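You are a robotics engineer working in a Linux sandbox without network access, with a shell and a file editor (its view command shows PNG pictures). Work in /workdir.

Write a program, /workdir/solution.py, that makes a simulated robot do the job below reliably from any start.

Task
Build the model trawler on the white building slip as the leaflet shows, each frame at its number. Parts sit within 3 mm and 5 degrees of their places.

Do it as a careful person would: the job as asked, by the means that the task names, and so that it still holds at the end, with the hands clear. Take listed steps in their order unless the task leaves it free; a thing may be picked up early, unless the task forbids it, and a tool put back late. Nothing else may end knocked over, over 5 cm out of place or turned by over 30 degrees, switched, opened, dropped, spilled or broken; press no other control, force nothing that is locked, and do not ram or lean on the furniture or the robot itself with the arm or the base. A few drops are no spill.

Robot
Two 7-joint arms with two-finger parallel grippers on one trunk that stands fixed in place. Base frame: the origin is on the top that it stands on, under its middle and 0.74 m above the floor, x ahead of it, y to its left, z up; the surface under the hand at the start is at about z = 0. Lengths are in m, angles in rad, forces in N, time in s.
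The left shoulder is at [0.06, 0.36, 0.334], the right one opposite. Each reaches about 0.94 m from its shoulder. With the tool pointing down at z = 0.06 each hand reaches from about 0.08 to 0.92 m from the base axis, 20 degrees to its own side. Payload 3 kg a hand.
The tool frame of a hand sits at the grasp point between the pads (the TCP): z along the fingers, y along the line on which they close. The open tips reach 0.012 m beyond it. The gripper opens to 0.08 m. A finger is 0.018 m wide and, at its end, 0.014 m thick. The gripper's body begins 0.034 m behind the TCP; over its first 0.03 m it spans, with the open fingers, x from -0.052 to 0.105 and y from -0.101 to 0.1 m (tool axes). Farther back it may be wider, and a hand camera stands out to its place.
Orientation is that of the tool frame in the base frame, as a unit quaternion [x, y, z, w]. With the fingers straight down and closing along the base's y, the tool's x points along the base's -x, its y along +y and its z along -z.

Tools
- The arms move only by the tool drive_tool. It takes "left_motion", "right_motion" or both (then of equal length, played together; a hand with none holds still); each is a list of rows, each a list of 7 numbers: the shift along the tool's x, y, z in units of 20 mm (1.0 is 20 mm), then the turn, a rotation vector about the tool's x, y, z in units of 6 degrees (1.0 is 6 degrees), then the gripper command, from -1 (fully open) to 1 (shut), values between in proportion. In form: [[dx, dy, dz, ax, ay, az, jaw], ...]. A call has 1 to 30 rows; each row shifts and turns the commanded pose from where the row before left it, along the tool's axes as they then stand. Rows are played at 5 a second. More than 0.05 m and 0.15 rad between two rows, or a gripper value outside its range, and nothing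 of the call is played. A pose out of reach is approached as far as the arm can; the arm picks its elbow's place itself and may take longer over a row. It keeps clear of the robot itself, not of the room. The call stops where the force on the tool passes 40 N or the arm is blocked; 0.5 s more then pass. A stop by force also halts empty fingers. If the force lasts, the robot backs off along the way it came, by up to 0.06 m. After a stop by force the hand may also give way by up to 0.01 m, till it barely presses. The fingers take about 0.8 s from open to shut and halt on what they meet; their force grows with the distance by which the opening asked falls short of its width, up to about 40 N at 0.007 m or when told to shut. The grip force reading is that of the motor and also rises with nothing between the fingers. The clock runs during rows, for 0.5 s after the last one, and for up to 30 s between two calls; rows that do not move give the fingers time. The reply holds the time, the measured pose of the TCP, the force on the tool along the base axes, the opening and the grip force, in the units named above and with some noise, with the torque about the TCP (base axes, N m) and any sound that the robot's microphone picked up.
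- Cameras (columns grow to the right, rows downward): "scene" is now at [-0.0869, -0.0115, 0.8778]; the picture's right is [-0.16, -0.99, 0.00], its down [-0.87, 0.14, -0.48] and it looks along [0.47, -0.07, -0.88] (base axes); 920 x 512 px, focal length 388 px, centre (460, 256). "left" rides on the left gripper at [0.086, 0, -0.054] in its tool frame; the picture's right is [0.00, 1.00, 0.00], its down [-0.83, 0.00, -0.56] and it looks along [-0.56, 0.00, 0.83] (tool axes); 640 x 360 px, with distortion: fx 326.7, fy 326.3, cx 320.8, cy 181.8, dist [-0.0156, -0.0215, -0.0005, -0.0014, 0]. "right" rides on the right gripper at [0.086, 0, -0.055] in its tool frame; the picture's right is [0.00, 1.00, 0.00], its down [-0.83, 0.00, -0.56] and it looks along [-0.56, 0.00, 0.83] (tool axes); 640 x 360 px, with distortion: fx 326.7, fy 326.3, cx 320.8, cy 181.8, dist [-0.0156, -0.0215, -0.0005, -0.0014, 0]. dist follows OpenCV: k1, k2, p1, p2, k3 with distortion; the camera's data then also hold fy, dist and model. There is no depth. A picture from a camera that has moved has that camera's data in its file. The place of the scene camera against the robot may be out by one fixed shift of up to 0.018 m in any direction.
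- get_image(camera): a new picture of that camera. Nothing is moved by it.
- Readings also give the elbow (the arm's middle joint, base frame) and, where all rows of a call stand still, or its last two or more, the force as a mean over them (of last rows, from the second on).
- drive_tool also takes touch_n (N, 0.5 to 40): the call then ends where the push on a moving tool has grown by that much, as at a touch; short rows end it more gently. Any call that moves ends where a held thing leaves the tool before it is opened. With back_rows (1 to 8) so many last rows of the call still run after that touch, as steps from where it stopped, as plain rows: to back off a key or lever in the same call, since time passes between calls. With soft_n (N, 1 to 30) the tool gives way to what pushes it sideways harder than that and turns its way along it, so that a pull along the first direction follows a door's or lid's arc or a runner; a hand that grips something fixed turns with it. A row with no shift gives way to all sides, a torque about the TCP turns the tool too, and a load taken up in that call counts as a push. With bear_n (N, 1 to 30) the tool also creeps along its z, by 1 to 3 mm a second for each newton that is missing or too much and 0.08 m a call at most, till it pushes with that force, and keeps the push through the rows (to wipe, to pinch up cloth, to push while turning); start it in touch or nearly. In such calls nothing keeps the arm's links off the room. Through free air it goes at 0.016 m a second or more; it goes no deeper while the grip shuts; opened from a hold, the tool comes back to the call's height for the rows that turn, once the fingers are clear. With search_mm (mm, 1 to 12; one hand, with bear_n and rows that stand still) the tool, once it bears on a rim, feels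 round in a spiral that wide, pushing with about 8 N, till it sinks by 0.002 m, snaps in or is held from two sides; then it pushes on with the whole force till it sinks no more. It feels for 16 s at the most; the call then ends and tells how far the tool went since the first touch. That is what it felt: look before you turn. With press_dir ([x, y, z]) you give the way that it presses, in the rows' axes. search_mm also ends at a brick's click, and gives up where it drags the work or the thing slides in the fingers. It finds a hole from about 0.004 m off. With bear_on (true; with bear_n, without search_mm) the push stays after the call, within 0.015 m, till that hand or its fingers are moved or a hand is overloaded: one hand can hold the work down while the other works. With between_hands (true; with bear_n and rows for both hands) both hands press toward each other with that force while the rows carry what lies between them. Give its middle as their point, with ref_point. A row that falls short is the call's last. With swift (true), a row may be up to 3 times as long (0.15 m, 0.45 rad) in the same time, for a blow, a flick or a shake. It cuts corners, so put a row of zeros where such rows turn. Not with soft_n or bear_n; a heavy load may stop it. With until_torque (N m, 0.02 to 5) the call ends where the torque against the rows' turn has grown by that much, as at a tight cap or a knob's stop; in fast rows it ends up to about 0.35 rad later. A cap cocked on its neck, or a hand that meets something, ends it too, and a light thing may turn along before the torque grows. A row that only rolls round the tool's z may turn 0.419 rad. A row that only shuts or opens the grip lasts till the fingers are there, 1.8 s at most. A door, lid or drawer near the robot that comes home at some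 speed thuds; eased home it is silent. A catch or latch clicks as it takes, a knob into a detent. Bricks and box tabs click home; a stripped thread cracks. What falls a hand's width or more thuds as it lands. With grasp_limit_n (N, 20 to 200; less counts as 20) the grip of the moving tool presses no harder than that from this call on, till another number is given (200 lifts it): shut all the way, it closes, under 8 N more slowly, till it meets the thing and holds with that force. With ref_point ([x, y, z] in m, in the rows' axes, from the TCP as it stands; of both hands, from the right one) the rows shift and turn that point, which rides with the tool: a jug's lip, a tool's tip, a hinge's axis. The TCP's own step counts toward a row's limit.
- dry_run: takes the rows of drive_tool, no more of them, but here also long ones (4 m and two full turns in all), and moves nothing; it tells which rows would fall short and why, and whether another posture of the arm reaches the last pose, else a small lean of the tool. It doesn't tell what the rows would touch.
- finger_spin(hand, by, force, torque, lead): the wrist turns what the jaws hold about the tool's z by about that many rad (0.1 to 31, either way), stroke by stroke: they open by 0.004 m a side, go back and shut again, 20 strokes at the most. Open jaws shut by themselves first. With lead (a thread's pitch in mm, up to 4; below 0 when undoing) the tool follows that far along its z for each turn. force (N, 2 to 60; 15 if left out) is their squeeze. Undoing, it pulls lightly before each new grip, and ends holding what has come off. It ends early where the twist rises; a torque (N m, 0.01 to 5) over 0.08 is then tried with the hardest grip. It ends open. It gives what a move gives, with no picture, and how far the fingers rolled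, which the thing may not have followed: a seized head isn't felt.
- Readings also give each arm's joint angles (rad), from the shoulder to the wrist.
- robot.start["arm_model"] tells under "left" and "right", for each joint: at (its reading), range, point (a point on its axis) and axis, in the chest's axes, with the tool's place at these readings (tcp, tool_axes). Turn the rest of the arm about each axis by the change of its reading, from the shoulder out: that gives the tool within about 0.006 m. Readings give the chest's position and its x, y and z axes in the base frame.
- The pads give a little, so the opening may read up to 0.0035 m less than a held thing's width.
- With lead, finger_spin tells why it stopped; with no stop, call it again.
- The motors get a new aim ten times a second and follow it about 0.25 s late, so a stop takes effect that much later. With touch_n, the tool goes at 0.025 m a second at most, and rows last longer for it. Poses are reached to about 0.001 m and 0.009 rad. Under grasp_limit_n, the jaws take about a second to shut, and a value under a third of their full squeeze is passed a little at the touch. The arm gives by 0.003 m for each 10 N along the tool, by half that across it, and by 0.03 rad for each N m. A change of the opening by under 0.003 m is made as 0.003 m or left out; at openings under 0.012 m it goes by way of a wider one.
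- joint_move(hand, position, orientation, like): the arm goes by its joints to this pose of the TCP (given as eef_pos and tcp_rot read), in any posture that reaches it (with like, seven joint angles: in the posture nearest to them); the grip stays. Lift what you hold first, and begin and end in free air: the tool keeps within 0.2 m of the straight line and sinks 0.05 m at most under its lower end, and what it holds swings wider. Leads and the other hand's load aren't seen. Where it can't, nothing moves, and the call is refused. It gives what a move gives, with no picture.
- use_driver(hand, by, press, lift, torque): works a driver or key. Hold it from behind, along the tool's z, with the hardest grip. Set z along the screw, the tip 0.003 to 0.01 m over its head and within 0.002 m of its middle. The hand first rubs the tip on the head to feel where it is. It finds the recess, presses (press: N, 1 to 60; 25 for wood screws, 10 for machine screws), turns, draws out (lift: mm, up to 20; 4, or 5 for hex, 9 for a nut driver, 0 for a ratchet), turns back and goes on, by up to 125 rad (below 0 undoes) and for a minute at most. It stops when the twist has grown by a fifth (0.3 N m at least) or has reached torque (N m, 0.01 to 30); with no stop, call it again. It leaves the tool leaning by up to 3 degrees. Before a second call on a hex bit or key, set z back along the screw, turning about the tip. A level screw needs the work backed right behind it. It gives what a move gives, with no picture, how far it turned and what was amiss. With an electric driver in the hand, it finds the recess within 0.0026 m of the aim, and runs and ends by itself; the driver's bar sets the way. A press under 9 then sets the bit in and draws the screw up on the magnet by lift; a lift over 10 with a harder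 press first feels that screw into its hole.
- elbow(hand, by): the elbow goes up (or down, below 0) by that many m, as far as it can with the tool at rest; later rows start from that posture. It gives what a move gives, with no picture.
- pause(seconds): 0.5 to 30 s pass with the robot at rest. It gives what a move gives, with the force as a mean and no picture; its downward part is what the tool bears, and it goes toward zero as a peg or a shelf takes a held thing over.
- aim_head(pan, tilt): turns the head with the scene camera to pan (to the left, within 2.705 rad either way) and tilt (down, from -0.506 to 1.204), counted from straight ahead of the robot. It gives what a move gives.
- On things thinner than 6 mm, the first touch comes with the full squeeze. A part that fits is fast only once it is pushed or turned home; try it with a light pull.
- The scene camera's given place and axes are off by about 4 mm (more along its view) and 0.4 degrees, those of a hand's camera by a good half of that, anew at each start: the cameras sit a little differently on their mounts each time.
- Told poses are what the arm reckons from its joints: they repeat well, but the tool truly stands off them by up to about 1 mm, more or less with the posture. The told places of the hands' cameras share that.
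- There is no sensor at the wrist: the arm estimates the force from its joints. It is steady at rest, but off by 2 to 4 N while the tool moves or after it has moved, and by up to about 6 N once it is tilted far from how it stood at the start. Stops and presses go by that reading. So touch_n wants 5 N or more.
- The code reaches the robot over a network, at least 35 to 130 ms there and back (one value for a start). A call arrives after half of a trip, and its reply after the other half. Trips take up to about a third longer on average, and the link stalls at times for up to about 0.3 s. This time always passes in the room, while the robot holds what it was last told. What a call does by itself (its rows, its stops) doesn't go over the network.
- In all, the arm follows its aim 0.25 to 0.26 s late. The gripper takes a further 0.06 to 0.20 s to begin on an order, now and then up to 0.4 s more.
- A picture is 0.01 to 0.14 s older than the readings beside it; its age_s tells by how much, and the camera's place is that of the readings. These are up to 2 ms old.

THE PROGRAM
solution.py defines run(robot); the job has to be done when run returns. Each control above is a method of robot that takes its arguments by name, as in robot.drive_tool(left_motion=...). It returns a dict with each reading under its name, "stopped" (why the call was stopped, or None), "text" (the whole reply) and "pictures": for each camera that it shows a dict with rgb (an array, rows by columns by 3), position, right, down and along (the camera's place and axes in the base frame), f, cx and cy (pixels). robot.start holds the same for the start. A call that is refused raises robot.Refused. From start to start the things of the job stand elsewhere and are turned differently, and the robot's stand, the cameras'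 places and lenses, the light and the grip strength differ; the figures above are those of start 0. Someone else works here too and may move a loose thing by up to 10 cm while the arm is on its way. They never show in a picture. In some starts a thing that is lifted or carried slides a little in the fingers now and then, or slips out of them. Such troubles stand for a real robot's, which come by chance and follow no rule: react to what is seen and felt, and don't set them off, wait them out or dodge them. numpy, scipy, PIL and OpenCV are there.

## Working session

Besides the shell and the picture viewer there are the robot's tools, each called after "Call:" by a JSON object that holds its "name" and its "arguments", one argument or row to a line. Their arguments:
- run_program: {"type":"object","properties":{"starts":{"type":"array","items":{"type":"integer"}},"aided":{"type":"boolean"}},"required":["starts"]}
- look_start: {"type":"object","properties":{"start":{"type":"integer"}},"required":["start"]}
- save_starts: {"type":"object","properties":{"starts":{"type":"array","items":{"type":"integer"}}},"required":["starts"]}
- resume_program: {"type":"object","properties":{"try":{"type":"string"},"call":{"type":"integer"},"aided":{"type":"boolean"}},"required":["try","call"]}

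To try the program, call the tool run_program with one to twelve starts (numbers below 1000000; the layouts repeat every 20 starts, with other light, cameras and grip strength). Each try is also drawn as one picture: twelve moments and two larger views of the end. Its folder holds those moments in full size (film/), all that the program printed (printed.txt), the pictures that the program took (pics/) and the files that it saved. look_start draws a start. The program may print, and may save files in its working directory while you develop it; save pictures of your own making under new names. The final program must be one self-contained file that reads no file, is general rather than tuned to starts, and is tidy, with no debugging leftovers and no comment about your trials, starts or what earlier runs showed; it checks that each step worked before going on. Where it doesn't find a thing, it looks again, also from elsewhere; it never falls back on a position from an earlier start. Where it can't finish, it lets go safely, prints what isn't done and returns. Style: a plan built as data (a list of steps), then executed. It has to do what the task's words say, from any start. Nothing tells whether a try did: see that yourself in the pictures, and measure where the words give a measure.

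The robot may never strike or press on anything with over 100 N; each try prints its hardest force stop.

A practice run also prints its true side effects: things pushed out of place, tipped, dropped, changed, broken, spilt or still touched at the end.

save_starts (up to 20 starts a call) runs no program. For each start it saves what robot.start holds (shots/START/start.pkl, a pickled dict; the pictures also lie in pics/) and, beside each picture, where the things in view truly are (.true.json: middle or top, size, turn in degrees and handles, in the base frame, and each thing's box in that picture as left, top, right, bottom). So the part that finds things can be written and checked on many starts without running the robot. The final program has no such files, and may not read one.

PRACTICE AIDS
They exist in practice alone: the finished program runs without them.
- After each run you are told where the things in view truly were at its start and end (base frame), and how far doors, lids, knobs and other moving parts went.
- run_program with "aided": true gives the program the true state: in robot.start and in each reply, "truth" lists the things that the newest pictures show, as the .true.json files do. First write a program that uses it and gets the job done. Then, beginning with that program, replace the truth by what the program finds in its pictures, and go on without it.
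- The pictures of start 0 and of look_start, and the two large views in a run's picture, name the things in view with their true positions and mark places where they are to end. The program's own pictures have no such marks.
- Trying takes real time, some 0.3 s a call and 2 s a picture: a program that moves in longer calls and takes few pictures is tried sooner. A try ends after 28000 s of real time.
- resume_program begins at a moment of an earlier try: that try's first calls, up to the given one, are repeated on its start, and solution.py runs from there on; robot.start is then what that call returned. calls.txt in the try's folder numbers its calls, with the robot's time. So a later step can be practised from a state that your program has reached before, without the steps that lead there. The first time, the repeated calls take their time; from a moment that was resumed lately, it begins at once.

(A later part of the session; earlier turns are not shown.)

```bash
cd /workdir; ls; ls dev dev/src; wc -l dev/src/*.py; cat dev/build.sh; cat dev/src/00_head.py dev/src/10_shapes.py
```

```text
dev
m_scene.png
pics
runs
shots
solution.py
start0
v1.png
v2.png
dev:
a.png
b.png
build.sh
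c.png
cal_004_start0.pk
cal_006_start3.pk
cal_007_start1.pk
cal_009_start13.pk
cal_009_start15.pk
cal_009_start2.pk
cal_009_start5.pk
cal_009_start7.pk
cal_009_start9.pk
debug.py
dv.py
e1.py
e2.py
e3.py
e4.py
e5.py
e6.py
e7.py
e8.py
fake.py
kin0.py
mlib.py
mont.py
o1
obs.pkl
q.py
src
t1.py
t2.py
t3.py
t4.py
t5.py
tints.pk
u1.py
u10.py
u11.py
u12.py
u13.py
u2.py
u3.py
u4.py
u5.py
u6.py
u7.py
u8.py
u9.py
vis0.py
wh3.pk
xlib.py

dev/src:
00_head.py
10_shapes.py
20_vision.py
30_search.py
40_arm.py
50_hand.py
60_parts.py
70_site.py
80_work.py
90_plan.py
  100 dev/src/00_head.py
  287 dev/src/10_shapes.py
  321 dev/src/20_vision.py
  154 dev/src/30_search.py
   64 dev/src/40_arm.py
  204 dev/src/50_hand.py
   80 dev/src/60_parts.py
  192 dev/src/70_site.py
  186 dev/src/80_work.py
   41 dev/src/90_plan.py
 1629 total
#!/bin/bash
# build.sh [final]
cd /workdir/dev
if [ "$1" = final ]; then cat src/*.py > ../solution.py; else (cat src/*.py debug.py; echo '_hook()'; [ -n "$1" ] && cat $1) > ../solution.py; fi
python3 -c "compile(open('/workdir/solution.py').read(),'s','exec')"; wc -l ../solution.py
"""Builds the model trawler on its slip with two arms and their hand cameras.

Lengths are in mm, angles in degrees unless said otherwise, poses are 4x4
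matrices. Boat axes: x to the bow, y to port, z up from the top of the slip.
"""
import itertools
import math
from dataclasses import dataclass, field
from functools import cached_property

import cv2
import numpy as np
from scipy.ndimage import gaussian_filter1d, maximum_filter1d
from scipy.spatial.transform import Rotation

RNG = np.random.default_rng(0)
EX, EY, EZ = np.eye(3)
DOWN = np.diag([-1.0, 1.0, -1.0])


class Trouble(Exception):
    """Something did not work; the step may be tried again."""


# ---------------------------------------------------------------- geometry

def pose(p=(0, 0, 0), R=np.eye(3)):
    T = np.eye(4)
    T[:3, :3], T[:3, 3] = R, p
    return T


def poses(p, R):
    T = np.tile(np.eye(4), (len(p), 1, 1))
    T[:, :3, :3], T[:, :3, 3] = R, p
    return T


def rot(axis, angle):
    return Rotation.from_rotvec(np.asarray(axis, float) * math.radians(angle)).as_matrix()


def rotvec(R):
    return np.degrees(Rotation.from_matrix(R).as_rotvec())


def from_rotvec(v):
    return Rotation.from_rotvec(np.radians(v)).as_matrix()


def inv(T):
    return pose(-T[:3, :3].T @ T[:3, 3], T[:3, :3].T)


def apply(T, points):
    return np.asarray(points, float) @ T[:3, :3].T + T[:3, 3]


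def apply_each(many, points):
    return points @ many[:, :3, :3].transpose(0, 2, 1) + many[:, None, :3, 3]


def shifted(T, by):
    T = T.copy()
    T[..., :3, 3] += by
    return T


def turned(T, R, about):
    return pose(about, R) @ pose(-about) @ T


def turn_onto(a, b):
    """The least rotation that takes one direction into another."""
    return Rotation.align_vectors([b], [a])[0].as_matrix()


def wrap(angle):
    return (angle + 180) % 360 - 180


def nudge(x):
    """The pose for three shifts and a rotation vector."""
    return pose(x[:3], from_rotvec(x[3:]))


def gap(A, B):
    """Distance and angle between two poses."""
    return np.linalg.norm(A[:3, 3] - B[:3, 3]), np.linalg.norm(rotvec(A[:3, :3] @ B[:3, :3].T))


def unit(v):
    return v / (np.linalg.norm(v, axis=-1, keepdims=True) + 1e-12)


def tool_down(yaw, pitch=0.0):
    """Tool axes; at yaw 0 the camera is on the robot's side, and pitch raises it."""
    return rot(EZ, yaw) @ rot(EY, pitch) @ DOWN


# ------------------------------------------------------------------ shapes

# A paint's tints (log red/green, log blue/green) run from pale to full, with a scatter around that line.
# Its log brightness against white lies between the last two numbers.
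PAINTS = {
    "mat": ((-0.22, 0.18), (-0.30, 0.22), 0.025, -1.5, -0.5),
    "white": ((0.01, -0.04), (-0.01, 0.03), 0.025, -0.8, 0.1),
    "wood": ((0.09, -0.15), (0.16, -0.33), 0.025, -1.6, -0.1),
    "deck": ((0.17, -0.22), (0.24, -0.38), 0.025, -1.5, -0.3),
    "brown": ((0.17, -0.01), (0.42, -0.24), 0.035, -2.2, -0.5),
    "spar": ((0.27, -0.31), (0.38, -0.54), 0.030, -1.5, -0.8),
    "navy": ((-0.30, 0.21), (-0.52, 0.29), 0.025, -1.7, -0.7),
    "brass": ((0.14, -0.40), (0.22, -0.78), 0.030, -1.3, -0.2),
    "glass": ((-0.03, 0.02), (-0.20, 0.16), 0.025, -1.6, -1.0),
    "door": ((0.08, -0.06), (0.20, -0.14), 0.025, -1.8, -1.1),
    "black": ((0.00, 0.00), (-0.04, 0.06), 0.025, -2.2, -0.9),
    "red": ((0.30, 0.00), (1.05, -0.11), 0.035, -1.3, -0.3),
    "orange": ((0.26, -0.20), (0.50, -0.85), 0.045, -1.0, -0.1),
    "yellow": ((0.06, -0.42), (0.12, -1.30), 0.025, -1.3, -0.1),
    "green": ((-0.15, -0.14), (-0.57, -0.60), 0.040, -1.3, -0.3),
    "blue": ((-0.27, 0.28), (-0.64, 0.45), 0.025, -1.1, -0.2),
    "purple": ((0.09, 0.20), (0.40, 0.70), 0.035, -1.1, -0.2),
}
PAINT_NO = {name: i for i, name in enumerate(PAINTS)}
UNKNOWN = PAINT_NO[None] = len(PAINTS)
LABELS = ("red", "orange", "yellow", "green", "blue", "purple", "black")


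def rect(a0, a1, b0, b1):
    return [(a0, b0), (a1, b0), (a1, b1), (a0, b1)]


def circle(a, b, radius, n=16):
    return [(a + radius * math.cos(t), b + radius * math.sin(t)) for t in np.arange(n) * 2 * math.pi / n]


def mirrored(half, axis):
    """Closes an outline of which one half is given."""
    half = np.array(half, float)
    other = half[::-1].copy()
    other[:, axis] *= -1
    return np.vstack([half, other])


def lifted(outline, axis, level):
    return np.insert(np.array(outline, float), axis, level, axis=1)


def area_vector(corners):
    return np.cross(corners, np.roll(corners, -1, 0)).sum(0) / 2


class Shape:
    """A rigid thing as painted flat faces with their edges."""

    def __init__(self):
        self.faces, self.edges, self.solid = [], [], []

    def _face(self, corners, outward, paint, solid):
        normal = unit(area_vector(corners))
        self.faces.append((corners, normal * np.sign(normal @ outward), PAINT_NO[paint]))
        self.solid.append(solid)
        return len(self.faces) - 1

    def loft(self, low, high, paint):
        """The solid between two outlines with matching corners."""
        up = unit(area_vector(low))
        if up @ (high[0] - low[0]) < 0:
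            low, high, up = low[::-1], high[::-1], -up
        bottom, top = self._face(low, -up, paint, True), self._face(high, up, paint, True)
        pairs = list(zip(range(len(low)), np.roll(range(len(low)), -1)))
        sides = [self._face(np.array([low[i], low[j], high[j], high[i]]),
                            np.cross(low[j] - low[i], up), paint, True) for i, j in pairs]
        for i, j in pairs:
            self.edges += [(low[i], low[j], bottom, sides[i]), (high[i], high[j], top, sides[i]),
                           (low[j], high[j], sides[i], sides[j])]
        return self

    def prism(self, outline, axis, low, high, paint):
        return self.loft(lifted(outline, axis, low), lifted(outline, axis, high), paint)

    def box(self, x0, x1, y0, y1, z0, z1, paint):
        return self.prism(rect(x0, x1, y0, y1), 2, z0, z1, paint)

    def patch(self, outline, axis, level, side, paint):
        """A sticker, window or hole on a face that looks along side * axis."""
        corners = lifted(outline, axis, level + 0.05 * side)
        face = self._face(corners, side * np.eye(3)[axis], paint, False)
        self.edges += [(a, b, face, face) for a, b in zip(corners, np.roll(corners, -1, 0))]
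        return self

    @cached_property
    def table(self):
        """Corners, each face's first corner, normals, edge ends, edge faces and which edges are sharp."""
        corners = np.vstack([f[0] for f in self.faces])
        starts = np.cumsum([0] + [len(f[0]) for f in self.faces])
        normals = np.array([f[1] for f in self.faces])
        ends = np.array([e[:2] for e in self.edges])
        sides = np.array([e[2:] for e in self.edges])
        sharp = (sides[:, 0] == sides[:, 1]) | ((normals[sides[:, 0]] * normals[sides[:, 1]]).sum(1) < 0.75)
        return corners, starts, normals, ends, sides, sharp

    @cached_property
    def outline(self):
        """Points along the solid's edges."""
        points = np.vstack([a + np.linspace(0, 1, 2 + int(np.linalg.norm(b - a) / 6))[:, None] * (b - a)
                            for a, b, face, _ in self.edges if self.solid[face]])
        return points[np.unique(np.round(points / 4), axis=0, return_index=True)[1]]

    @cached_property
    def middle(self):
        return (self.outline.min(0) + self.outline.max(0)) / 2

    @cached_property
    def radius(self):
        return np.linalg.norm(self.outline - self.middle, axis=1).max()

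    @cached_property
    def dabs(self):
        """Sample points of the painted surface with normals, paints and weights; small faces and rare paints count more."""
        rows = []
        for i, (corners, normal, paint) in enumerate(self.faces):
            area = np.linalg.norm(area_vector(corners))
            if paint == UNKNOWN or area < 1:
                continue
            points = grid_over(corners, normal)
            points = points[lies_on(points, corners, normal)]
            share = area / max(len(points), 1)
            for j, (other, other_normal, _) in enumerate(self.faces):
                if j != i and (self.solid[i] or j > i and not self.solid[j]) and abs(normal @ other_normal) > 0.999:
                    points = points[~lies_on(points, other, other_normal)]
            rows += [(*p, *normal, paint, share, share / math.sqrt(max(area, 100))) for p in points]
        rows = np.array(rows)
        paints, areas, chances = rows[:, 6].astype(int), rows[:, 7], rows[:, 8]
        chances /= np.sqrt(np.bincount(paints, chances))[paints]
        weights = areas / chances / np.sqrt(np.bincount(paints, areas))[paints]
        pick = np.searchsorted(np.cumsum(chances) / chances.sum(), (np.arange(180) + 0.5) / 180)
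        return rows[pick, :3], rows[pick, 3:6], paints[pick], weights[pick] / weights[pick].sum()


def flat_outline(corners, normal):
    """A face's corners in its own plane, with the plane's axes."""
    along = unit(corners[1] - corners[0])
    axes = np.array([along, np.cross(normal, along)])
    return ((corners - corners[0]) @ axes.T).astype(np.float32), axes


def grid_over(corners, normal, count=233):
    """Evenly spread points over the rectangle around a face."""
    outline, axes = flat_outline(corners, normal)
    shares = np.c_[(np.arange(count) + 0.5) / count, np.arange(count) * 0.618034 % 1]
    return (outline.min(0) + shares * np.ptp(outline, axis=0)) @ axes + corners[0]


def lies_on(points, corners, normal):
    outline, axes = flat_outline(corners, normal)
    on = np.abs((points - corners[0]) @ normal) < 0.2
    on[on] = [cv2.pointPolygonTest(outline, p, False) > 0 for p in ((points[on] - corners[0]) @ axes.T).tolist()]
    return on


STATIONS = [-110 + 40 * k for k in range(7)]
TABS = (-130, -10, 30, 150)
PLUG, HATCH, SOCKET = -50.8, 65.0, 116.0
SHEER = 60.0    # height of the tops of keel, frames and stringers over the slip
PLAY = 0.4      # clearance on each side of a joint
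SLOT = 2 + PLAY
FRAMES = ((34, 36, 4.0), (43, 44, 4.0), (50, 48, 4.0), (54, 48, 4.0), (47, 48, 4.0), (38, 48, 3.0), (22, 46, 2.3))


def board_shape():
    return Shape().box(-380, 380, -180, 180, -10, 0, None).patch(rect(-380, 380, -180, 180), 2, 0, 1, "mat")


def leaflet_shape():
    """The sheet, facing -x, with its two large pictures of the boat. Origin: the middle of its foot."""
    s = Shape().box(0, 3, -210, 210, 0, 300, None)
    s.patch([(-24, 38), (-24, 62), (-45, 71), (-104, 79), (-150, 70), (-196, 50), (-150, 29), (-104, 21), (-45, 28)],
            0, 0, -1, "deck")
    s.patch([(148, 77), (135, 85), (95, 77), (60, 58), (48, 46), (75, 47), (135, 68)], 0, 0, -1, "deck")
    return s.patch(rect(-85, -63, 39, 61), 0, -0.1, -1, "navy").patch(rect(-145, -124, 40, 60), 0, -0.1, -1, "navy")


def slip_shape():
    s = Shape().box(-170, 170, -45, 45, -16, 0, "white").box(-147.5, 147.5, -8.8, 8.8, 0, 10, "white")
    s.patch(rect(-140.5, 140.5, -SLOT, SLOT), 2, 10, 1, None)
    for x, label in zip(STATIONS, LABELS):
        s.patch(circle(x, -33, 7.4), 2, 0, 1, label)
    return s


def keel_shape():
    """Origin: the middle of the top edge."""
    cuts = [(x, [(SLOT, 0), (SLOT, -24), (-SLOT, -24), (-SLOT, 0)]) for x in STATIONS]
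    cuts += [(x, [(5, 0), (5, 5.5), (3.5, 7), (-3.5, 7), (-5, 5.5), (-5, 0)]) for x in TABS]
    top = [(x + dx, z) for x, cut in sorted(cuts, reverse=True) for dx, z in cut]
    outline = [(-140, -60), (140, -60), (140, -48), (160, -30), (175, 0)] + top + [(-140, 0)]
    return Shape().prism(outline, 1, -2, 2, "wood")


def frame_shape(k):
    """Origin: the middle of the top edge."""
    half, height, power = FRAMES[k]
    side = [(half * math.sin(t) ** (2 / power), -height * math.cos(t) ** (2 / power))
            for t in np.radians([3, 10, 22, 35, 48, 60, 72, 83])]
    notch = [(23.9, 0), (23.9, -10), (18.1, -10), (18.1, 0)] if k < 6 else []
    s = Shape().prism(mirrored([(SLOT, -24), (SLOT, -height)] + side + [(half, 0)] + notch, 0), 0, -2, 2, "wood")
    s.patch(rect(-2, 2, -16, 16), 2, 0, 1, LABELS[k])
    for face in (-1, 1):
        s.patch(circle(0, -11, 7.5), 0, 2 * face, face, LABELS[k])
    return s


def stringer_shape():
    """Origin: its centre."""
    return Shape().box(-112.5, 112.5, -2.5, 2.5, -5, 5, "brown")


def deck_shape(half_outline, tabs, origin):
    s = Shape().prism(mirrored(half_outline, 1) - (origin, 0), 2, 0, 4, "deck")
    for x in tabs:
        s.patch(rect(x - origin - 5 - PLAY, x - origin + 5 + PLAY, -SLOT, SLOT), 2, 4, 1, None)
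    return s


def aft_deck_shape():
    """Origin: the underside below the plug for the wheelhouse."""
    s = deck_shape([(-143, 22), (-110, 37), (-70, 45.5), (-30, 52), (9.2, 53.7)], TABS[:2], PLUG)
    s.box(-57.4, 22.8, -20, 20, 4, 18, "white").prism(circle(-41.4, 0, 8), 2, 18, 42.5, "navy")
    s.box(-11.8, 11.8, -10, 10, 18, 23.5, "wood")
    return s.loft(lifted(rect(-11.8, 11.8, -10, 10), 2, 23.5), lifted(rect(-10.3, 10.3, -8.5, 8.5), 2, 25), "wood")


def fore_deck_shape():
    """Origin: the underside below the hatch."""
    s = deck_shape([(11, 54.8), (50, 50), (90, 41), (130, 26), (178, 3)], TABS[2:], HATCH)
    s.box(-19, 19, -18, 18, 4, 18.5, "navy").prism(circle(SOCKET - HATCH, 0, 8), 2, 4, 17, "wood")
    return s.patch(circle(SOCKET - HATCH, 0, 5.4), 2, 17, 1, None)


def wheelhouse_shape():
    """Origin: 17 mm above the middle of its foot."""
    s = Shape().box(-18, 18, -18, 18, -17, 13, "white").box(-21, 21, -20, 20, 13, 15.7, "navy")
    s.prism(circle(10, 0, 2.6, 8), 2, 15.7, 20.7, "brass").patch(rect(-12.5, 12.5, -10.5, 10.5), 2, -17, -1, None)
    for y in (-11.2, 0, 11.2):
        s.patch(rect(y - 4.5, y + 4.5, -0.3, 9.5), 0, 18, 1, "glass")
    for side in (-1, 1):
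        s.patch(rect(1.2, 14, -0.3, 9.5), 1, 18 * side, side, "glass")
        s.patch(rect(-14, -3, -14, 9.5), 1, 18 * side, side, "door")
    return s


def mast_shape():
    """Origin: 62 mm above its foot."""
    s = Shape()
    profile = [(0, 3.5, "spar"), (3, 4.9, "spar"), (31, 5, "spar"), (84.8, 3.8, "white"), (86.8, 4.4, "white"),
               (89.2, 4.4, "white"), (91.6, 2.4, None)]
    for (z0, r0, paint), (z1, r1, _) in zip(profile, profile[1:]):
        s.loft(lifted(circle(0, 0, r0), 2, z0 - 62), lifted(circle(0, 0, r1), 2, z1 - 62), paint)
    return s


def finger_shape():
    """What the camera sees of the finger on the tool's +y side, its pad at y = 0."""
    s = Shape().box(-9.5, 9.5, 0, 9, -7, 9.5, "black").box(-9.5, 9.5, 9, 14.5, -7, 9.5, None)
    s.loft(lifted(rect(-10, 10, 1, 16), 2, -5), lifted(rect(-11, 11, 1, 27), 2, -22), None)
    return s.box(-11, 11, 1, 28, -36, -22, None)


def blocks(*boxes):
    s = Shape()
    for box in boxes:
        s.box(*box, "wood")
    return s


FINGER = finger_shape()
KEEL_STAND = blocks(*[(x - 10, x + 10, y - 3, y + 3, -60, -46) for x in (-80, 80) for y in (-5.5, 5.5)])
FRAME_STAND = blocks((-12, -SLOT, -2, 2, -50, -10), (SLOT, 12, -2, 2, -50, -10), (-SLOT, SLOT, -2, 2, -50, -24))
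STRINGER_STAND = blocks(*[(x - 6, x + 6, y - 2.5, y + 2.5, -10, 1) for x in (-79, 79) for y in (-5.7, 5.7)])
MAST_STAND = blocks((-11, 11, -11, 11, -62, -48))


@dataclass(eq=False)
class Thing:
    shape: Shape
    pose: np.ndarray = None
```

```bash
cd /workdir; cat dev/src/20_vision.py dev/src/30_search.py
```

```text
# ------------------------------------------------------------------ vision

NEAR = 8.0  # nothing nearer to the lens is drawn


def clipped(corners):
    """The part of a polygon (camera axes) that lies beyond NEAR."""
    kept = []
    for a, b in zip(corners, np.roll(corners, -1, 0)):
        if a[2] >= NEAR:
            kept.append(a)
        if (a[2] >= NEAR) != (b[2] >= NEAR):
            kept.append(a + (b - a) * (NEAR - a[2]) / (b[2] - a[2]))
    return np.array(kept)


class Camera:
    """What is learnt about one hand camera: its true place on its mount and its colour cast."""

    def __init__(self):
        self.offset = np.eye(4)
        self.casts = []

    @property
    def cast(self):
        return np.median(self.casts[:6], axis=0)


class Lens:
    """A pinhole camera that can draw things."""

    def __init__(self, place, focal, centre, size):
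        self.told, self.fingers = place, []
        self.focal, self.centre, self.size = np.array(focal), np.array(centre), np.array(size)

    @property
    def pose(self):
        return self.told

    def pixels(self, points):
        """Picture places of points in camera axes."""
        return points[..., :2] / np.maximum(points[..., 2:], 1e-3) * self.focal + self.centre

    def inside(self, px, margin=0):
        return ((px >= margin) & (px <= self.size - 1 - margin)).all(-1)

    def shows(self, shape, T):
        return self.inside(self.pixels(apply(inv(self.pose) @ T, shape.outline))).mean() > 0.15

    def index(self, px):
        px = np.clip(np.rint(px), 0, self.size - 1).astype(np.intp)
        return px[..., 1], px[..., 0]

    def render(self, things, under=None):
        """Inverse depth, paint and face number of each pixel, drawn over an earlier rendering if one is given."""
        if under is None:
            shape = tuple(self.size[::-1])
            under = np.zeros(shape, np.float32), np.full(shape, UNKNOWN, np.int8), np.zeros(shape, np.int32)
            things = self.fingers + list(things)
        nearness, paints, faces = (layer.copy() for layer in under)
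        number = faces.max()
        for thing in things:
            T = inv(self.pose) @ thing.pose
            corners, starts, normals = thing.shape.table[:3]
            corners, normals = apply(T, corners), normals @ T[:3, :3].T
            offsets = (corners[starts[:-1]] * normals).sum(1)
            for i in np.flatnonzero(offsets < -1e-3):
                polygon = corners[starts[i]:starts[i + 1]]
                if polygon[:, 2].min() < NEAR:
                    polygon = clipped(polygon)
                    if len(polygon) < 3:
                        continue
                px = self.pixels(polygon)
                low = np.maximum(np.floor(px.min(0)), 0).astype(int)
                high = np.minimum(np.ceil(px.max(0)) + 1, self.size).astype(int)
                if (high <= low).any():
                    continue
                mask = np.zeros(tuple((high - low)[::-1]), np.uint8)
                cv2.fillPoly(mask, [np.rint((px - low) * 16).astype(np.int32)], 1, shift=4)
                slope = normals[i] / offsets[i]
                x, y = ((np.arange(low[k], high[k]) - self.centre[k]) / self.focal[k] * slope[k] for k in (0, 1))
                near = np.clip(y[:, None] + x + slope[2], 1 / polygon[:, 2].max(), 1 / polygon[:, 2].min())
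                window = np.s_[low[1]:high[1], low[0]:high[0]]
                front = (mask > 0) & (near > nearness[window])
                nearness[window][front] = near[front]
                paints[window][front] = thing.shape.faces[i][2]
                faces[window][front] = number + 1 + i
            number += len(normals)
        return nearness, paints, faces


class View(Lens):
    """One undistorted picture from a hand camera."""

    def __init__(self, picture, camera, hand_pose, opening):
        axes = Rotation.from_matrix(np.array([picture[k] for k in ("right", "down", "along")], float).T)
        rgb = np.asarray(picture["rgb"], np.float32)
        super().__init__(pose(np.array(picture["position"]) * 1000, axes.as_matrix()),
                         (picture["f"], picture.get("fy", picture["f"])), (picture["cx"], picture["cy"]),
                         rgb.shape[1::-1])
        self.camera, self.hand_pose = camera, hand_pose
        K = np.array([[self.focal[0], 0, self.centre[0]], [0, self.focal[1], self.centre[1]], [0, 0, 1]])
        maps = cv2.initUndistortRectifyMap(K, np.array(picture.get("dist", [0] * 5), float), None, K,
                                           tuple(self.size), cv2.CV_32FC1)
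        self.rgb = np.clip(cv2.remap(rgb, *maps, cv2.INTER_CUBIC, borderMode=cv2.BORDER_REPLICATE), 0, 255)
        self.fingers = [Thing(FINGER, hand_pose @ pose(R=rot(EZ, turn)) @ pose((0, opening / 2, 0)))
                        for turn in (0, 180)]
        tint = self._tint()[::3, ::3].reshape(-1, 3)
        grey = tint[np.abs(tint[:, :2]).max(1) < 0.22]
        if len(grey) > 100:
            camera.casts.append(np.median(grey[grey[:, 2] >= np.median(grey[:, 2]), :2], axis=0))

    def _tint(self):
        logs = np.log(cv2.GaussianBlur(self.rgb, (0, 0), 0.7) + 4)
        return np.dstack([logs[..., 0] - logs[..., 1], logs[..., 2] - logs[..., 1], logs.mean(2)])

    @property
    def pose(self):
        return self.told @ self.camera.offset

    @cached_property
    def tint(self):
        """Tints without the colour cast; brightness against white, judged by the lightest pixels or the mat."""
        tint = self._tint() - np.float32([*self.camera.cast, 0])
        mat = tint[..., 2][np.abs(tint[..., :2] - np.mean(PAINTS["mat"][:2], 0)).max(2) < 0.05]
        tint[..., 2] -= max(np.percentile(tint[..., 2], 97), np.percentile(mat, 75) + 0.6 if len(mat) > 5000 else 0)
        return tint

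    @cached_property
    def misfit(self):
        """For each paint, how much worse than the best paint it fits each pixel; last, an unknown paint."""
        a, b, light = self.tint.transpose(2, 0, 1).copy()
        costs = []
        for (a0, b0), (a1, b1), radius, dark, bright in PAINTS.values():
            da, db = a1 - a0, b1 - b0
            share = np.clip(((a - a0) * da + (b - b0) * db) / (da * da + db * db), 0, 1)
            off = ((a - a0 - share * da) ** 2 + (b - b0 - share * db) ** 2) / radius ** 2
            costs.append(3 * np.log1p((off + ((light - np.clip(light, dark, bright)) / 0.15) ** 2) / 4))
        costs = np.array(costs)
        costs -= costs.min(0)
        return np.concatenate([costs, np.full_like(costs[:1], 1.0)]).astype(np.float16)

    def edge_points(self, thing, layers):
        """Points on the thing's visible edges (camera axes), their picture normals and the paints on both sides."""
        T = inv(self.pose) @ thing.pose
        corners, starts, normals, ends, sides, sharp = thing.shape.table
        facing = ((apply(T, corners[starts[:-1]]) * (normals @ T[:3, :3].T)).sum(1) < 0)[sides]
        ends = apply(T, ends[(facing[:, 0] != facing[:, 1]) | (facing[:, 0] & sharp)])
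        length = np.linalg.norm(ends[:, 1] - ends[:, 0], axis=1)
        counts = np.ceil(length * self.focal[0] / np.maximum(ends[..., 2].min(1), 40) / 2).astype(int)
        edge = np.repeat(np.arange(len(ends)), counts)
        share = (np.arange(len(edge)) - np.repeat(np.cumsum(counts) - counts, counts) + 0.5) / counts[edge]
        along = (ends[:, 1] - ends[:, 0])[edge]
        points = ends[edge, 0] + share[:, None] * along
        px = self.pixels(points)
        step = self.pixels(points + along / counts[edge, None] * 0.01) - px
        travelled = np.cumsum(np.minimum(np.linalg.norm(step, axis=1) * 100, 4)) // 4
        across = unit(step)[:, ::-1] * (1, -1)
        nearness, paints, faces = layers
        a, b = self.index(px - 1.6 * across), self.index(px + 1.6 * across)
        behind = 1 / np.maximum(np.minimum.reduce([nearness[a], nearness[b], nearness[self.index(px)]]), 1e-6)
        hidden = points[:, 2] > 1 / np.maximum(nearness[self.index(px)], 1e-6) + 10
        keep = (np.diff(travelled, prepend=-1) > 0) & (points[:, 2] > NEAR) & self.inside(px, 3)
        keep &= (faces[a] != faces[b]) & (points[:, 2] < behind + 1.0) & ~hidden
        return points[keep], across[keep], paints[a][keep], paints[b][keep]

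    def profiles(self, px, across, paint_a, paint_b, reach):
        """Across each edge point, in half pixels: the picture's slope and how much it looks like that edge."""
        steps = np.arange(-2 * reach - 4, 2 * reach + 5) / 2
        line = px[:, None] + steps[:, None] * across[:, None]
        beside = across[:, None, ::-1] * (1, -1)
        rgb = sum(cv2.remap(self.rgb, *np.float32(line + k * beside).transpose(2, 0, 1), cv2.INTER_LINEAR,
                            borderMode=cv2.BORDER_REPLICATE) for k in (-1.2, 0, 1.2)) / 3
        opponent = rgb @ np.float32([[0.2, 1, 0], [0.2, -1, -1], [0.2, 0, 1]])
        slope = np.linalg.norm(gaussian_filter1d(opponent, 1.4, axis=1, order=1), axis=2)
        contrast = slope / (gaussian_filter1d(rgb.mean(2), 4, axis=1) + 25)
        ridge = slope / (maximum_filter1d(slope, 7, axis=1) + 1e-6)
        index = self.index(line)
        like_a, like_b = (np.exp(-0.5 * self.misfit[(paint[:, None], *index)].astype(np.float32))
                          for paint in (paint_a, paint_b))

        def gate(like, like_other, paint, other, side):
            here, there = (np.s_[:, :-8], np.s_[:, 8:])[::side]
            known = (paint != UNKNOWN)[:, None]
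            open_side = 1 - 0.6 * like_other[here] * (other != UNKNOWN)[:, None]
            return 0.15 + 0.85 * np.where(known, like[here], open_side)

        gates = gate(like_a, like_b, paint_a, paint_b, 1) * gate(like_b, like_a, paint_b, paint_a, -1)
        score = (contrast ** 2 / (contrast ** 2 + 0.012 ** 2) * ridge ** 4)[:, 4:-4] * gates
        return slope[:, 4:-4], score * self.inside(line[:, 4:-4], 1)

    def jacobian(self, points, across, frame):
        """Pixels that edge points move across their edges per mm and degree of a nudge in the given frame."""
        F = inv(self.pose) @ frame
        lens = across * self.focal / points[:, 2:]
        push = np.c_[lens, -(lens * points[:, :2]).sum(1) / points[:, 2]]
        return np.c_[push @ F[:3, :3], np.radians(np.cross(points - F[:3, 3], push) @ F[:3, :3])]


def best_shift(J, slope, score, start, spread):
    """The parameters, with a prior around zero, that lay the edge points best on the edges in their profiles.

    The profiles were taken at `start`. Also returns each point's support and the parameters' spread.
    """
    count, width = score.shape
    reach, rows = (width - 1) / 4, np.arange(count)
    J, start = J * spread, start / spread
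    weight = min(1.0, 40 / count)

    def cell(x):
        return np.clip(np.rint(((x - start) @ J.T + reach) * 2), 0, width - 1).astype(np.intp)

    crowd = start[None]
    for blur in (reach / 2, reach / 3, reach / 5, 0.9, 0.6):
        merit = np.log(0.1 + gaussian_filter1d(maximum_filter1d(score, 1 + 2 * int(blur), axis=1), blur, axis=1))
        merit[:, [0, -1]] = np.log(0.1)
        stride = np.linalg.cholesky(np.linalg.inv(np.eye(len(start)) + J.T @ J / count / blur ** 2))
        crowd = np.vstack([crowd, crowd[RNG.integers(len(crowd), size=700)]
                           + RNG.normal(size=(700, len(start))) @ stride.T * RNG.uniform(0.2, 1, (700, 1))])
        total = weight * merit[rows, cell(crowd)].sum(1) - (crowd ** 2).sum(1) / 2
        crowd = crowd[np.argsort(-total)[:12]]
    x = crowd[0]
    peaks = np.pad((slope[:, 1:-1] >= slope[:, :-2]) & (slope[:, 1:-1] > slope[:, 2:]), ((0, 0), (1, 1)))
    places = np.arange(width) / 2 - reach
    for blur in (1.0, 0.8, 0.6, 0.6, 0.6):
        expected = J @ (x - start)
        pull = score * peaks / (1 + ((places - expected[:, None]) / blur) ** 2) ** 2
        k = np.clip(pull.argmax(1), 1, width - 2)
        before, top, after = slope[rows, k - 1], slope[rows, k], slope[rows, k + 1]
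        found = places[k] + np.clip((after - before) / (4 * (2 * top - before - after) + 1e-9), -0.3, 0.3)
        w = pull[rows, k] * weight / 0.5 ** 2
        information = np.eye(len(x)) + J.T @ (J * w[:, None])
        x = np.linalg.solve(information, J.T @ (w * (found + J @ start)))
    support = np.minimum(1, 2.5 * score[rows, k]) * peaks[rows, k] * (np.abs(found - J @ (x - start)) < 1.2)
    return x * spread, support, np.sqrt(np.diag(np.linalg.inv(information))) * spread


@dataclass
class Fit:
    pose: np.ndarray
    change: np.ndarray = field(default_factory=lambda: np.zeros(6))
    doubt: np.ndarray = field(default_factory=lambda: np.full(6, np.inf))
    support: float = 0.0    # share of the expected edges that the pictures show
    match: float = 0.0      # how well the pixels have the expected paints, 0 to 1
    points: int = 0
    square: bool = False    # it was taken to lie flat in one of its rests

    @property
    def merit(self):
        return (self.support + 0.06 * self.square) * math.sqrt(self.match)

    @property
    def sound(self):
        return self.support > 0.42 and self.match > 0.4 and self.points >= 30


def edge_evidence(view, things, under, reach):
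    """Edge points of the things in one view with their normals and profiles; None if too few show."""
    layers = view.render(things, under)
    points, across, a, b = (np.concatenate(x) for x in zip(*(view.edge_points(t, layers) for t in things)))
    if len(points) < 6:
        return None
    pick = RNG.permutation(len(points))[:700]
    points, across = points[pick], across[pick]
    return (points, across, *view.profiles(view.pixels(points), across, a[pick], b[pick], reach))


def paint_match(views, unders, things):
    """How well the things' paints show where they should: the mean over the paints, the worst counted twice."""
    sums = np.zeros((2, UNKNOWN + 1))
    for view, under in zip(views, unders):
        _, paints, faces = view.render(things, under)
        rows, columns = np.nonzero(faces > under[2].max())
        paint = paints[rows, columns]
        like = np.exp(-0.5 * view.misfit[paint, rows, columns].astype(np.float32))
        sums += [np.bincount(paint, w, UNKNOWN + 1) for w in (like, None)]
    shown = sums[1, :UNKNOWN] >= 25
    if not shown.any():
        return 0.0
    shares = sums[0, :UNKNOWN][shown] / sums[1, :UNKNOWN][shown]
    return float(np.r_[shares, shares.min()].mean())


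def fit(things, views, scene, frame, spread, reaches=(12, 5, 3)):
    """Moves the things as one body, by a nudge of `frame` within `spread`, onto their edges in the views.

    The scene holds what else is known to stand there. The result's pose is that of the moved frame.
    """
    spread = np.maximum(np.asarray(spread, float), 1e-3)
    unders = [view.render(scene) for view in views]
    x, result = np.zeros(6), Fit(frame)

    def moved():
        return [Thing(t.shape, frame @ nudge(x) @ inv(frame) @ t.pose) for t in things]

    for reach in reaches:
        pivot = pose(apply(frame, x[:3]), frame[:3, :3])
        seen = [(view, edge_evidence(view, moved(), under, reach)) for view, under in zip(views, unders)]
        seen = [(view.jacobian(e[0], e[1], pivot), e[2], e[3]) for view, e in seen if e]
        if not seen:
            return Fit(frame)
        x, support, doubt = best_shift(*(np.concatenate(column) for column in zip(*seen)), x, spread)
        result = Fit(frame @ nudge(x), x, doubt, float(support.mean()), points=len(support))
    result.match = paint_match(views, unders, moved())
    return result


def calibrate(camera, views, slip, scene):
    """Finds the camera's true place on its mount from views of the slip; returns the slip's pose for that hand."""
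    spread = np.array([3, 3, 3, 0.3, 0.3, 0.3, 6, 6, 0.5, 0.15, 0.1, 1.5])
    start, x = slip.pose, np.zeros(12)
    for reach in (16, 8, 4, 3):
        camera.offset, here = nudge(x[:6]), Thing(slip.shape, start @ nudge(x[6:]))
        seen = [(view, edge_evidence(view, [here], view.render(scene), reach)) for view in views]
        seen = [(np.c_[-view.jacobian(e[0], e[1], view.pose), view.jacobian(e[0], e[1], here.pose)], e[2], e[3])
                for view, e in seen if e]
        x, support, _ = best_shift(*(np.concatenate(column) for column in zip(*seen)), x, spread)
    camera.offset = nudge(x[:6])
    return start @ nudge(x[6:]), float(support.mean())


# ------------------------------------------------------------------ search

class Evidence:
    """How much better than the known scene each of a shape's paints explains the pixels of one view."""

    def __init__(self, view, shape, scene):
        self.view, self.shape = view, shape
        self.nearness, paints, faces = view.render(scene)
        misfit = view.misfit
        known = np.where(paints == UNKNOWN, 0, np.take_along_axis(misfit, paints[None].astype(np.intp), 0)[0])
        bare = np.minimum(misfit[PAINT_NO["white" if scene else "mat"]], misfit[PAINT_NO["black"]] + 1)
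        self.paints, self.layer = np.unique(shape.dabs[2], return_inverse=True)
        gains = np.clip((np.where(faces > 0, known, bare).astype(np.float32) - misfit[self.paints]) / 3, -1, 1)
        self.sharp = np.minimum(gains, np.maximum(1.3 - misfit[self.paints].astype(np.float32) / 3, -1))
        self.gains = self.sharp

    def blur(self, px):
        self.gains = np.array([cv2.GaussianBlur(g, (0, 0), px) for g in self.sharp])

    def score(self, guesses):
        points, normals, _, weights = self.shape.dabs
        T = np.float32(inv(self.view.pose) @ guesses)
        x, y, z = (T[:, k, :3] @ np.float32(points.T) + T[:, k, 3:] for k in range(3))
        facing = -(np.einsum("ni,nij->nj", T[:, :3, 3], T[:, :3, :3]) @ np.float32(normals.T)
                   + np.float32((points * normals).sum(1))) / np.sqrt(x * x + y * y + z * z)
        z = np.maximum(z, NEAR)
        (fx, fy), (cx, cy), (width, height) = self.view.focal.tolist(), self.view.centre.tolist(), self.view.size
        column, row = (x / z * fx + cx + 0.5).astype(np.int32), (y / z * fy + cy + 0.5).astype(np.int32)
        shown = (facing > 0) & (column > 0) & (column < width) & (row > 0) & (row < height)
        cell = (row * width + column) * shown
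        shown &= self.nearness.ravel()[cell] * (z - 4) < 1
        return (self.gains.ravel()[cell + self.layer * width * height] * facing * shown) @ weights

    def guesses(self, count, rests, floors):
        """Poses that put a point of the shape on a pixel of its paint."""
        points, normals, _, _ = self.shape.dabs
        eye = self.view.pose[:3, 3]
        found = []
        for layer, gain in enumerate(self.sharp):
            blobs = cv2.connectedComponents(np.uint8(gain > 0.4))[1]
            rows, columns = np.nonzero(blobs)
            if len(rows) < 4:
                continue
            sizes = np.bincount(blobs[rows, columns])[blobs[rows, columns]]
            chances = np.minimum(sizes / 30, np.sqrt(30 / sizes))
            n = 2 * count // len(self.sharp)
            pick = RNG.choice(len(rows), n, p=chances / chances.sum())
            rays = np.c_[(np.c_[columns[pick], rows[pick]] - self.view.centre) / self.view.focal, np.ones(n)]
            rays = rays @ self.view.pose[:3, :3].T
            tilts = RNG.normal(size=(n, 3)) * 14 * (RNG.random((n, 1)) < (0.3 if len(rests) > 1 else 0))
            R = from_rotvec(tilts) @ from_rotvec(RNG.uniform(0, 360, (n, 1)) * EZ) @ RNG.choice(rests, n)
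            dab = RNG.choice(np.flatnonzero(self.layer == layer), n)
            anchors = np.einsum("nij,nj->ni", R, points[dab])
            heights = RNG.choice(floors, n) + anchors[:, 2] - (R[:, 2] @ self.shape.table[0].T).min(1)
            places = eye + rays * ((heights - eye[2]) / np.minimum(rays[:, 2], -0.05))[:, None] - anchors
            found.append(poses(places, R)[np.einsum("nij,nj,ni->n", R, normals[dab], rays) < 0])
        return found


def apart(shape, A, B):
    """How far the shape's points lie from one pose (or many) to another, at most."""
    points = np.c_[shape.dabs[0][::9], np.ones(20)]
    return np.linalg.norm((A - B) @ points.T, axis=-2).max(-1)


def distinct(shape, guesses, scores, count, spacing):
    """The best guesses that lie apart from one another."""
    order, kept = np.argsort(-scores)[:1500], []
    while len(order) and len(kept) < count:
        kept.append(order[0])
        order = order[apart(shape, guesses[order], guesses[order[0]]) > spacing]
    return guesses[kept], scores[kept]


def varied(shape, guesses, count, stride, level):
    """For each guess, itself and random neighbours about `stride` away; most of them stay level."""
    base = np.repeat(guesses, count, 0)
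    n = len(base)
    step = RNG.normal(size=(n, 6)) * RNG.uniform(0.2, 1.2, (n, 1)) * stride * (RNG.random((n, 6)) < 0.6)
    step[::count] = 0
    extents = np.ptp(shape.outline, axis=0) / 2
    R = base[:, :3, :3]
    shift = np.einsum("nij,nj->ni", R, step[:, :3] * np.sqrt(np.maximum(extents / 25, 1)))
    turn = np.einsum("nij,nj->ni", R, np.degrees(step[:, 3:]) / np.maximum(np.sqrt(extents @ extents - extents ** 2), 12))
    flat = RNG.random(n) < (1 if level else 0.5)
    shift[flat, 2], turn[flat, :2] = 0, 0
    turned = from_rotvec(turn) @ R
    return poses(base[:, :3, 3] + shift + (R - turned) @ shape.middle, turned)


def search(shape, views, scene, rests, floors, allowed=None):
    """Likely poses of the shape with their scores, the best first.

    It lies in one of the `rests`, turned any way, with its lowest point at one of the heights `floors`.
    """
    evidence = [Evidence(view, shape, scene) for view in views]
    seeds = [g for e in evidence for g in e.guesses(9000 // len(views), rests, floors)]
    guesses = np.concatenate(seeds + [np.zeros((0, 4, 4))])
    if allowed:
        guesses = guesses[allowed(guesses[:, :3, 3])]
    if not len(guesses):
        return []

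    def score(guesses):
        sunk = np.maximum(min(floors) - 3 - (guesses[:, 2, :3] @ shape.dabs[0][::4].T).min(1) - guesses[:, 2, 3], 0)
        return sum(e.score(guesses) for e in evidence) - 0.02 * sunk

    quarter_turns = [pose(shape.middle, rot(EZ, a)) @ pose(-shape.middle) for a in (90, 180, 270)]
    for blur, count, stride in ((2.5, 48, 5), (1.5, 16, 3), (0.7, 8, 1.5)):
        for e in evidence:
            e.blur(blur)
        guesses, scores = distinct(shape, guesses, score(guesses), count, 2 * stride + 3)
        guesses = np.concatenate([guesses, guesses[0] @ quarter_turns])
        for _ in range(6):
            brood = varied(shape, guesses, 900 // len(guesses), stride, len(rests) == 1).reshape(len(guesses), -1, 4, 4)
            scores = score(brood.reshape(-1, 4, 4)).reshape(brood.shape[:2])
            guesses, scores = brood[np.arange(len(brood)), scores.argmax(1)], scores.max(1)
    return list(zip(*distinct(shape, guesses, scores, 5, 6)))


def fit_one(shape, start, views, scene, spread, reaches=(12, 5, 3), axes=np.eye(3)):
    """Fits one shape by a nudge about its middle, along the given axes."""
    frame = pose(apply(start, shape.middle), axes)
    result = fit([Thing(shape, start)], views, scene, frame, spread, reaches)
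    result.pose = result.pose @ inv(frame) @ start
    return result


def settled(shape, T, rests, floors):
    """The pose laid square in the nearest rest, and on the nearest floor if that is close."""
    up = max((T[:3, :3] @ rest[2] for rest in rests), key=lambda v: v[2])
    T = turned(T, turn_onto(up, EZ), apply(T, shape.middle))
    drop = min(apply(T, shape.outline)[:, 2].min() - np.array(floors), key=abs)
    return shifted(T, -drop * EZ) if abs(drop) < 7 else T


def identify(shape, views, scene, rests, floors, allowed=None):
    """Fits of the shape to its likely places in the views, the best first."""
    guesses = search(shape, views, scene, rests, floors, allowed)
    slack = max(3.0, shape.radius / 30)
    ranked = []
    for guess, score in guesses:
        if score < 0.4 * guesses[0][1] or score <= 0:
            break
        near = [v for v in views if v.shows(shape, guess)]
        best = fit_one(shape, settled(shape, guess, rests, floors), near, scene, (slack, slack, 0.4, 0.3, 0.3, 4))
        best.square = True
        if len(rests) > 1:
            free = fit_one(shape, guess, near, scene, (slack, slack, 3, 5, 5, 5))
            best = max(best, free, key=lambda f: f.merit)
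        ranked.append((best.merit * math.sqrt(score), best))
    return [best for _, best in sorted(ranked, key=lambda entry: -entry[0])]
```

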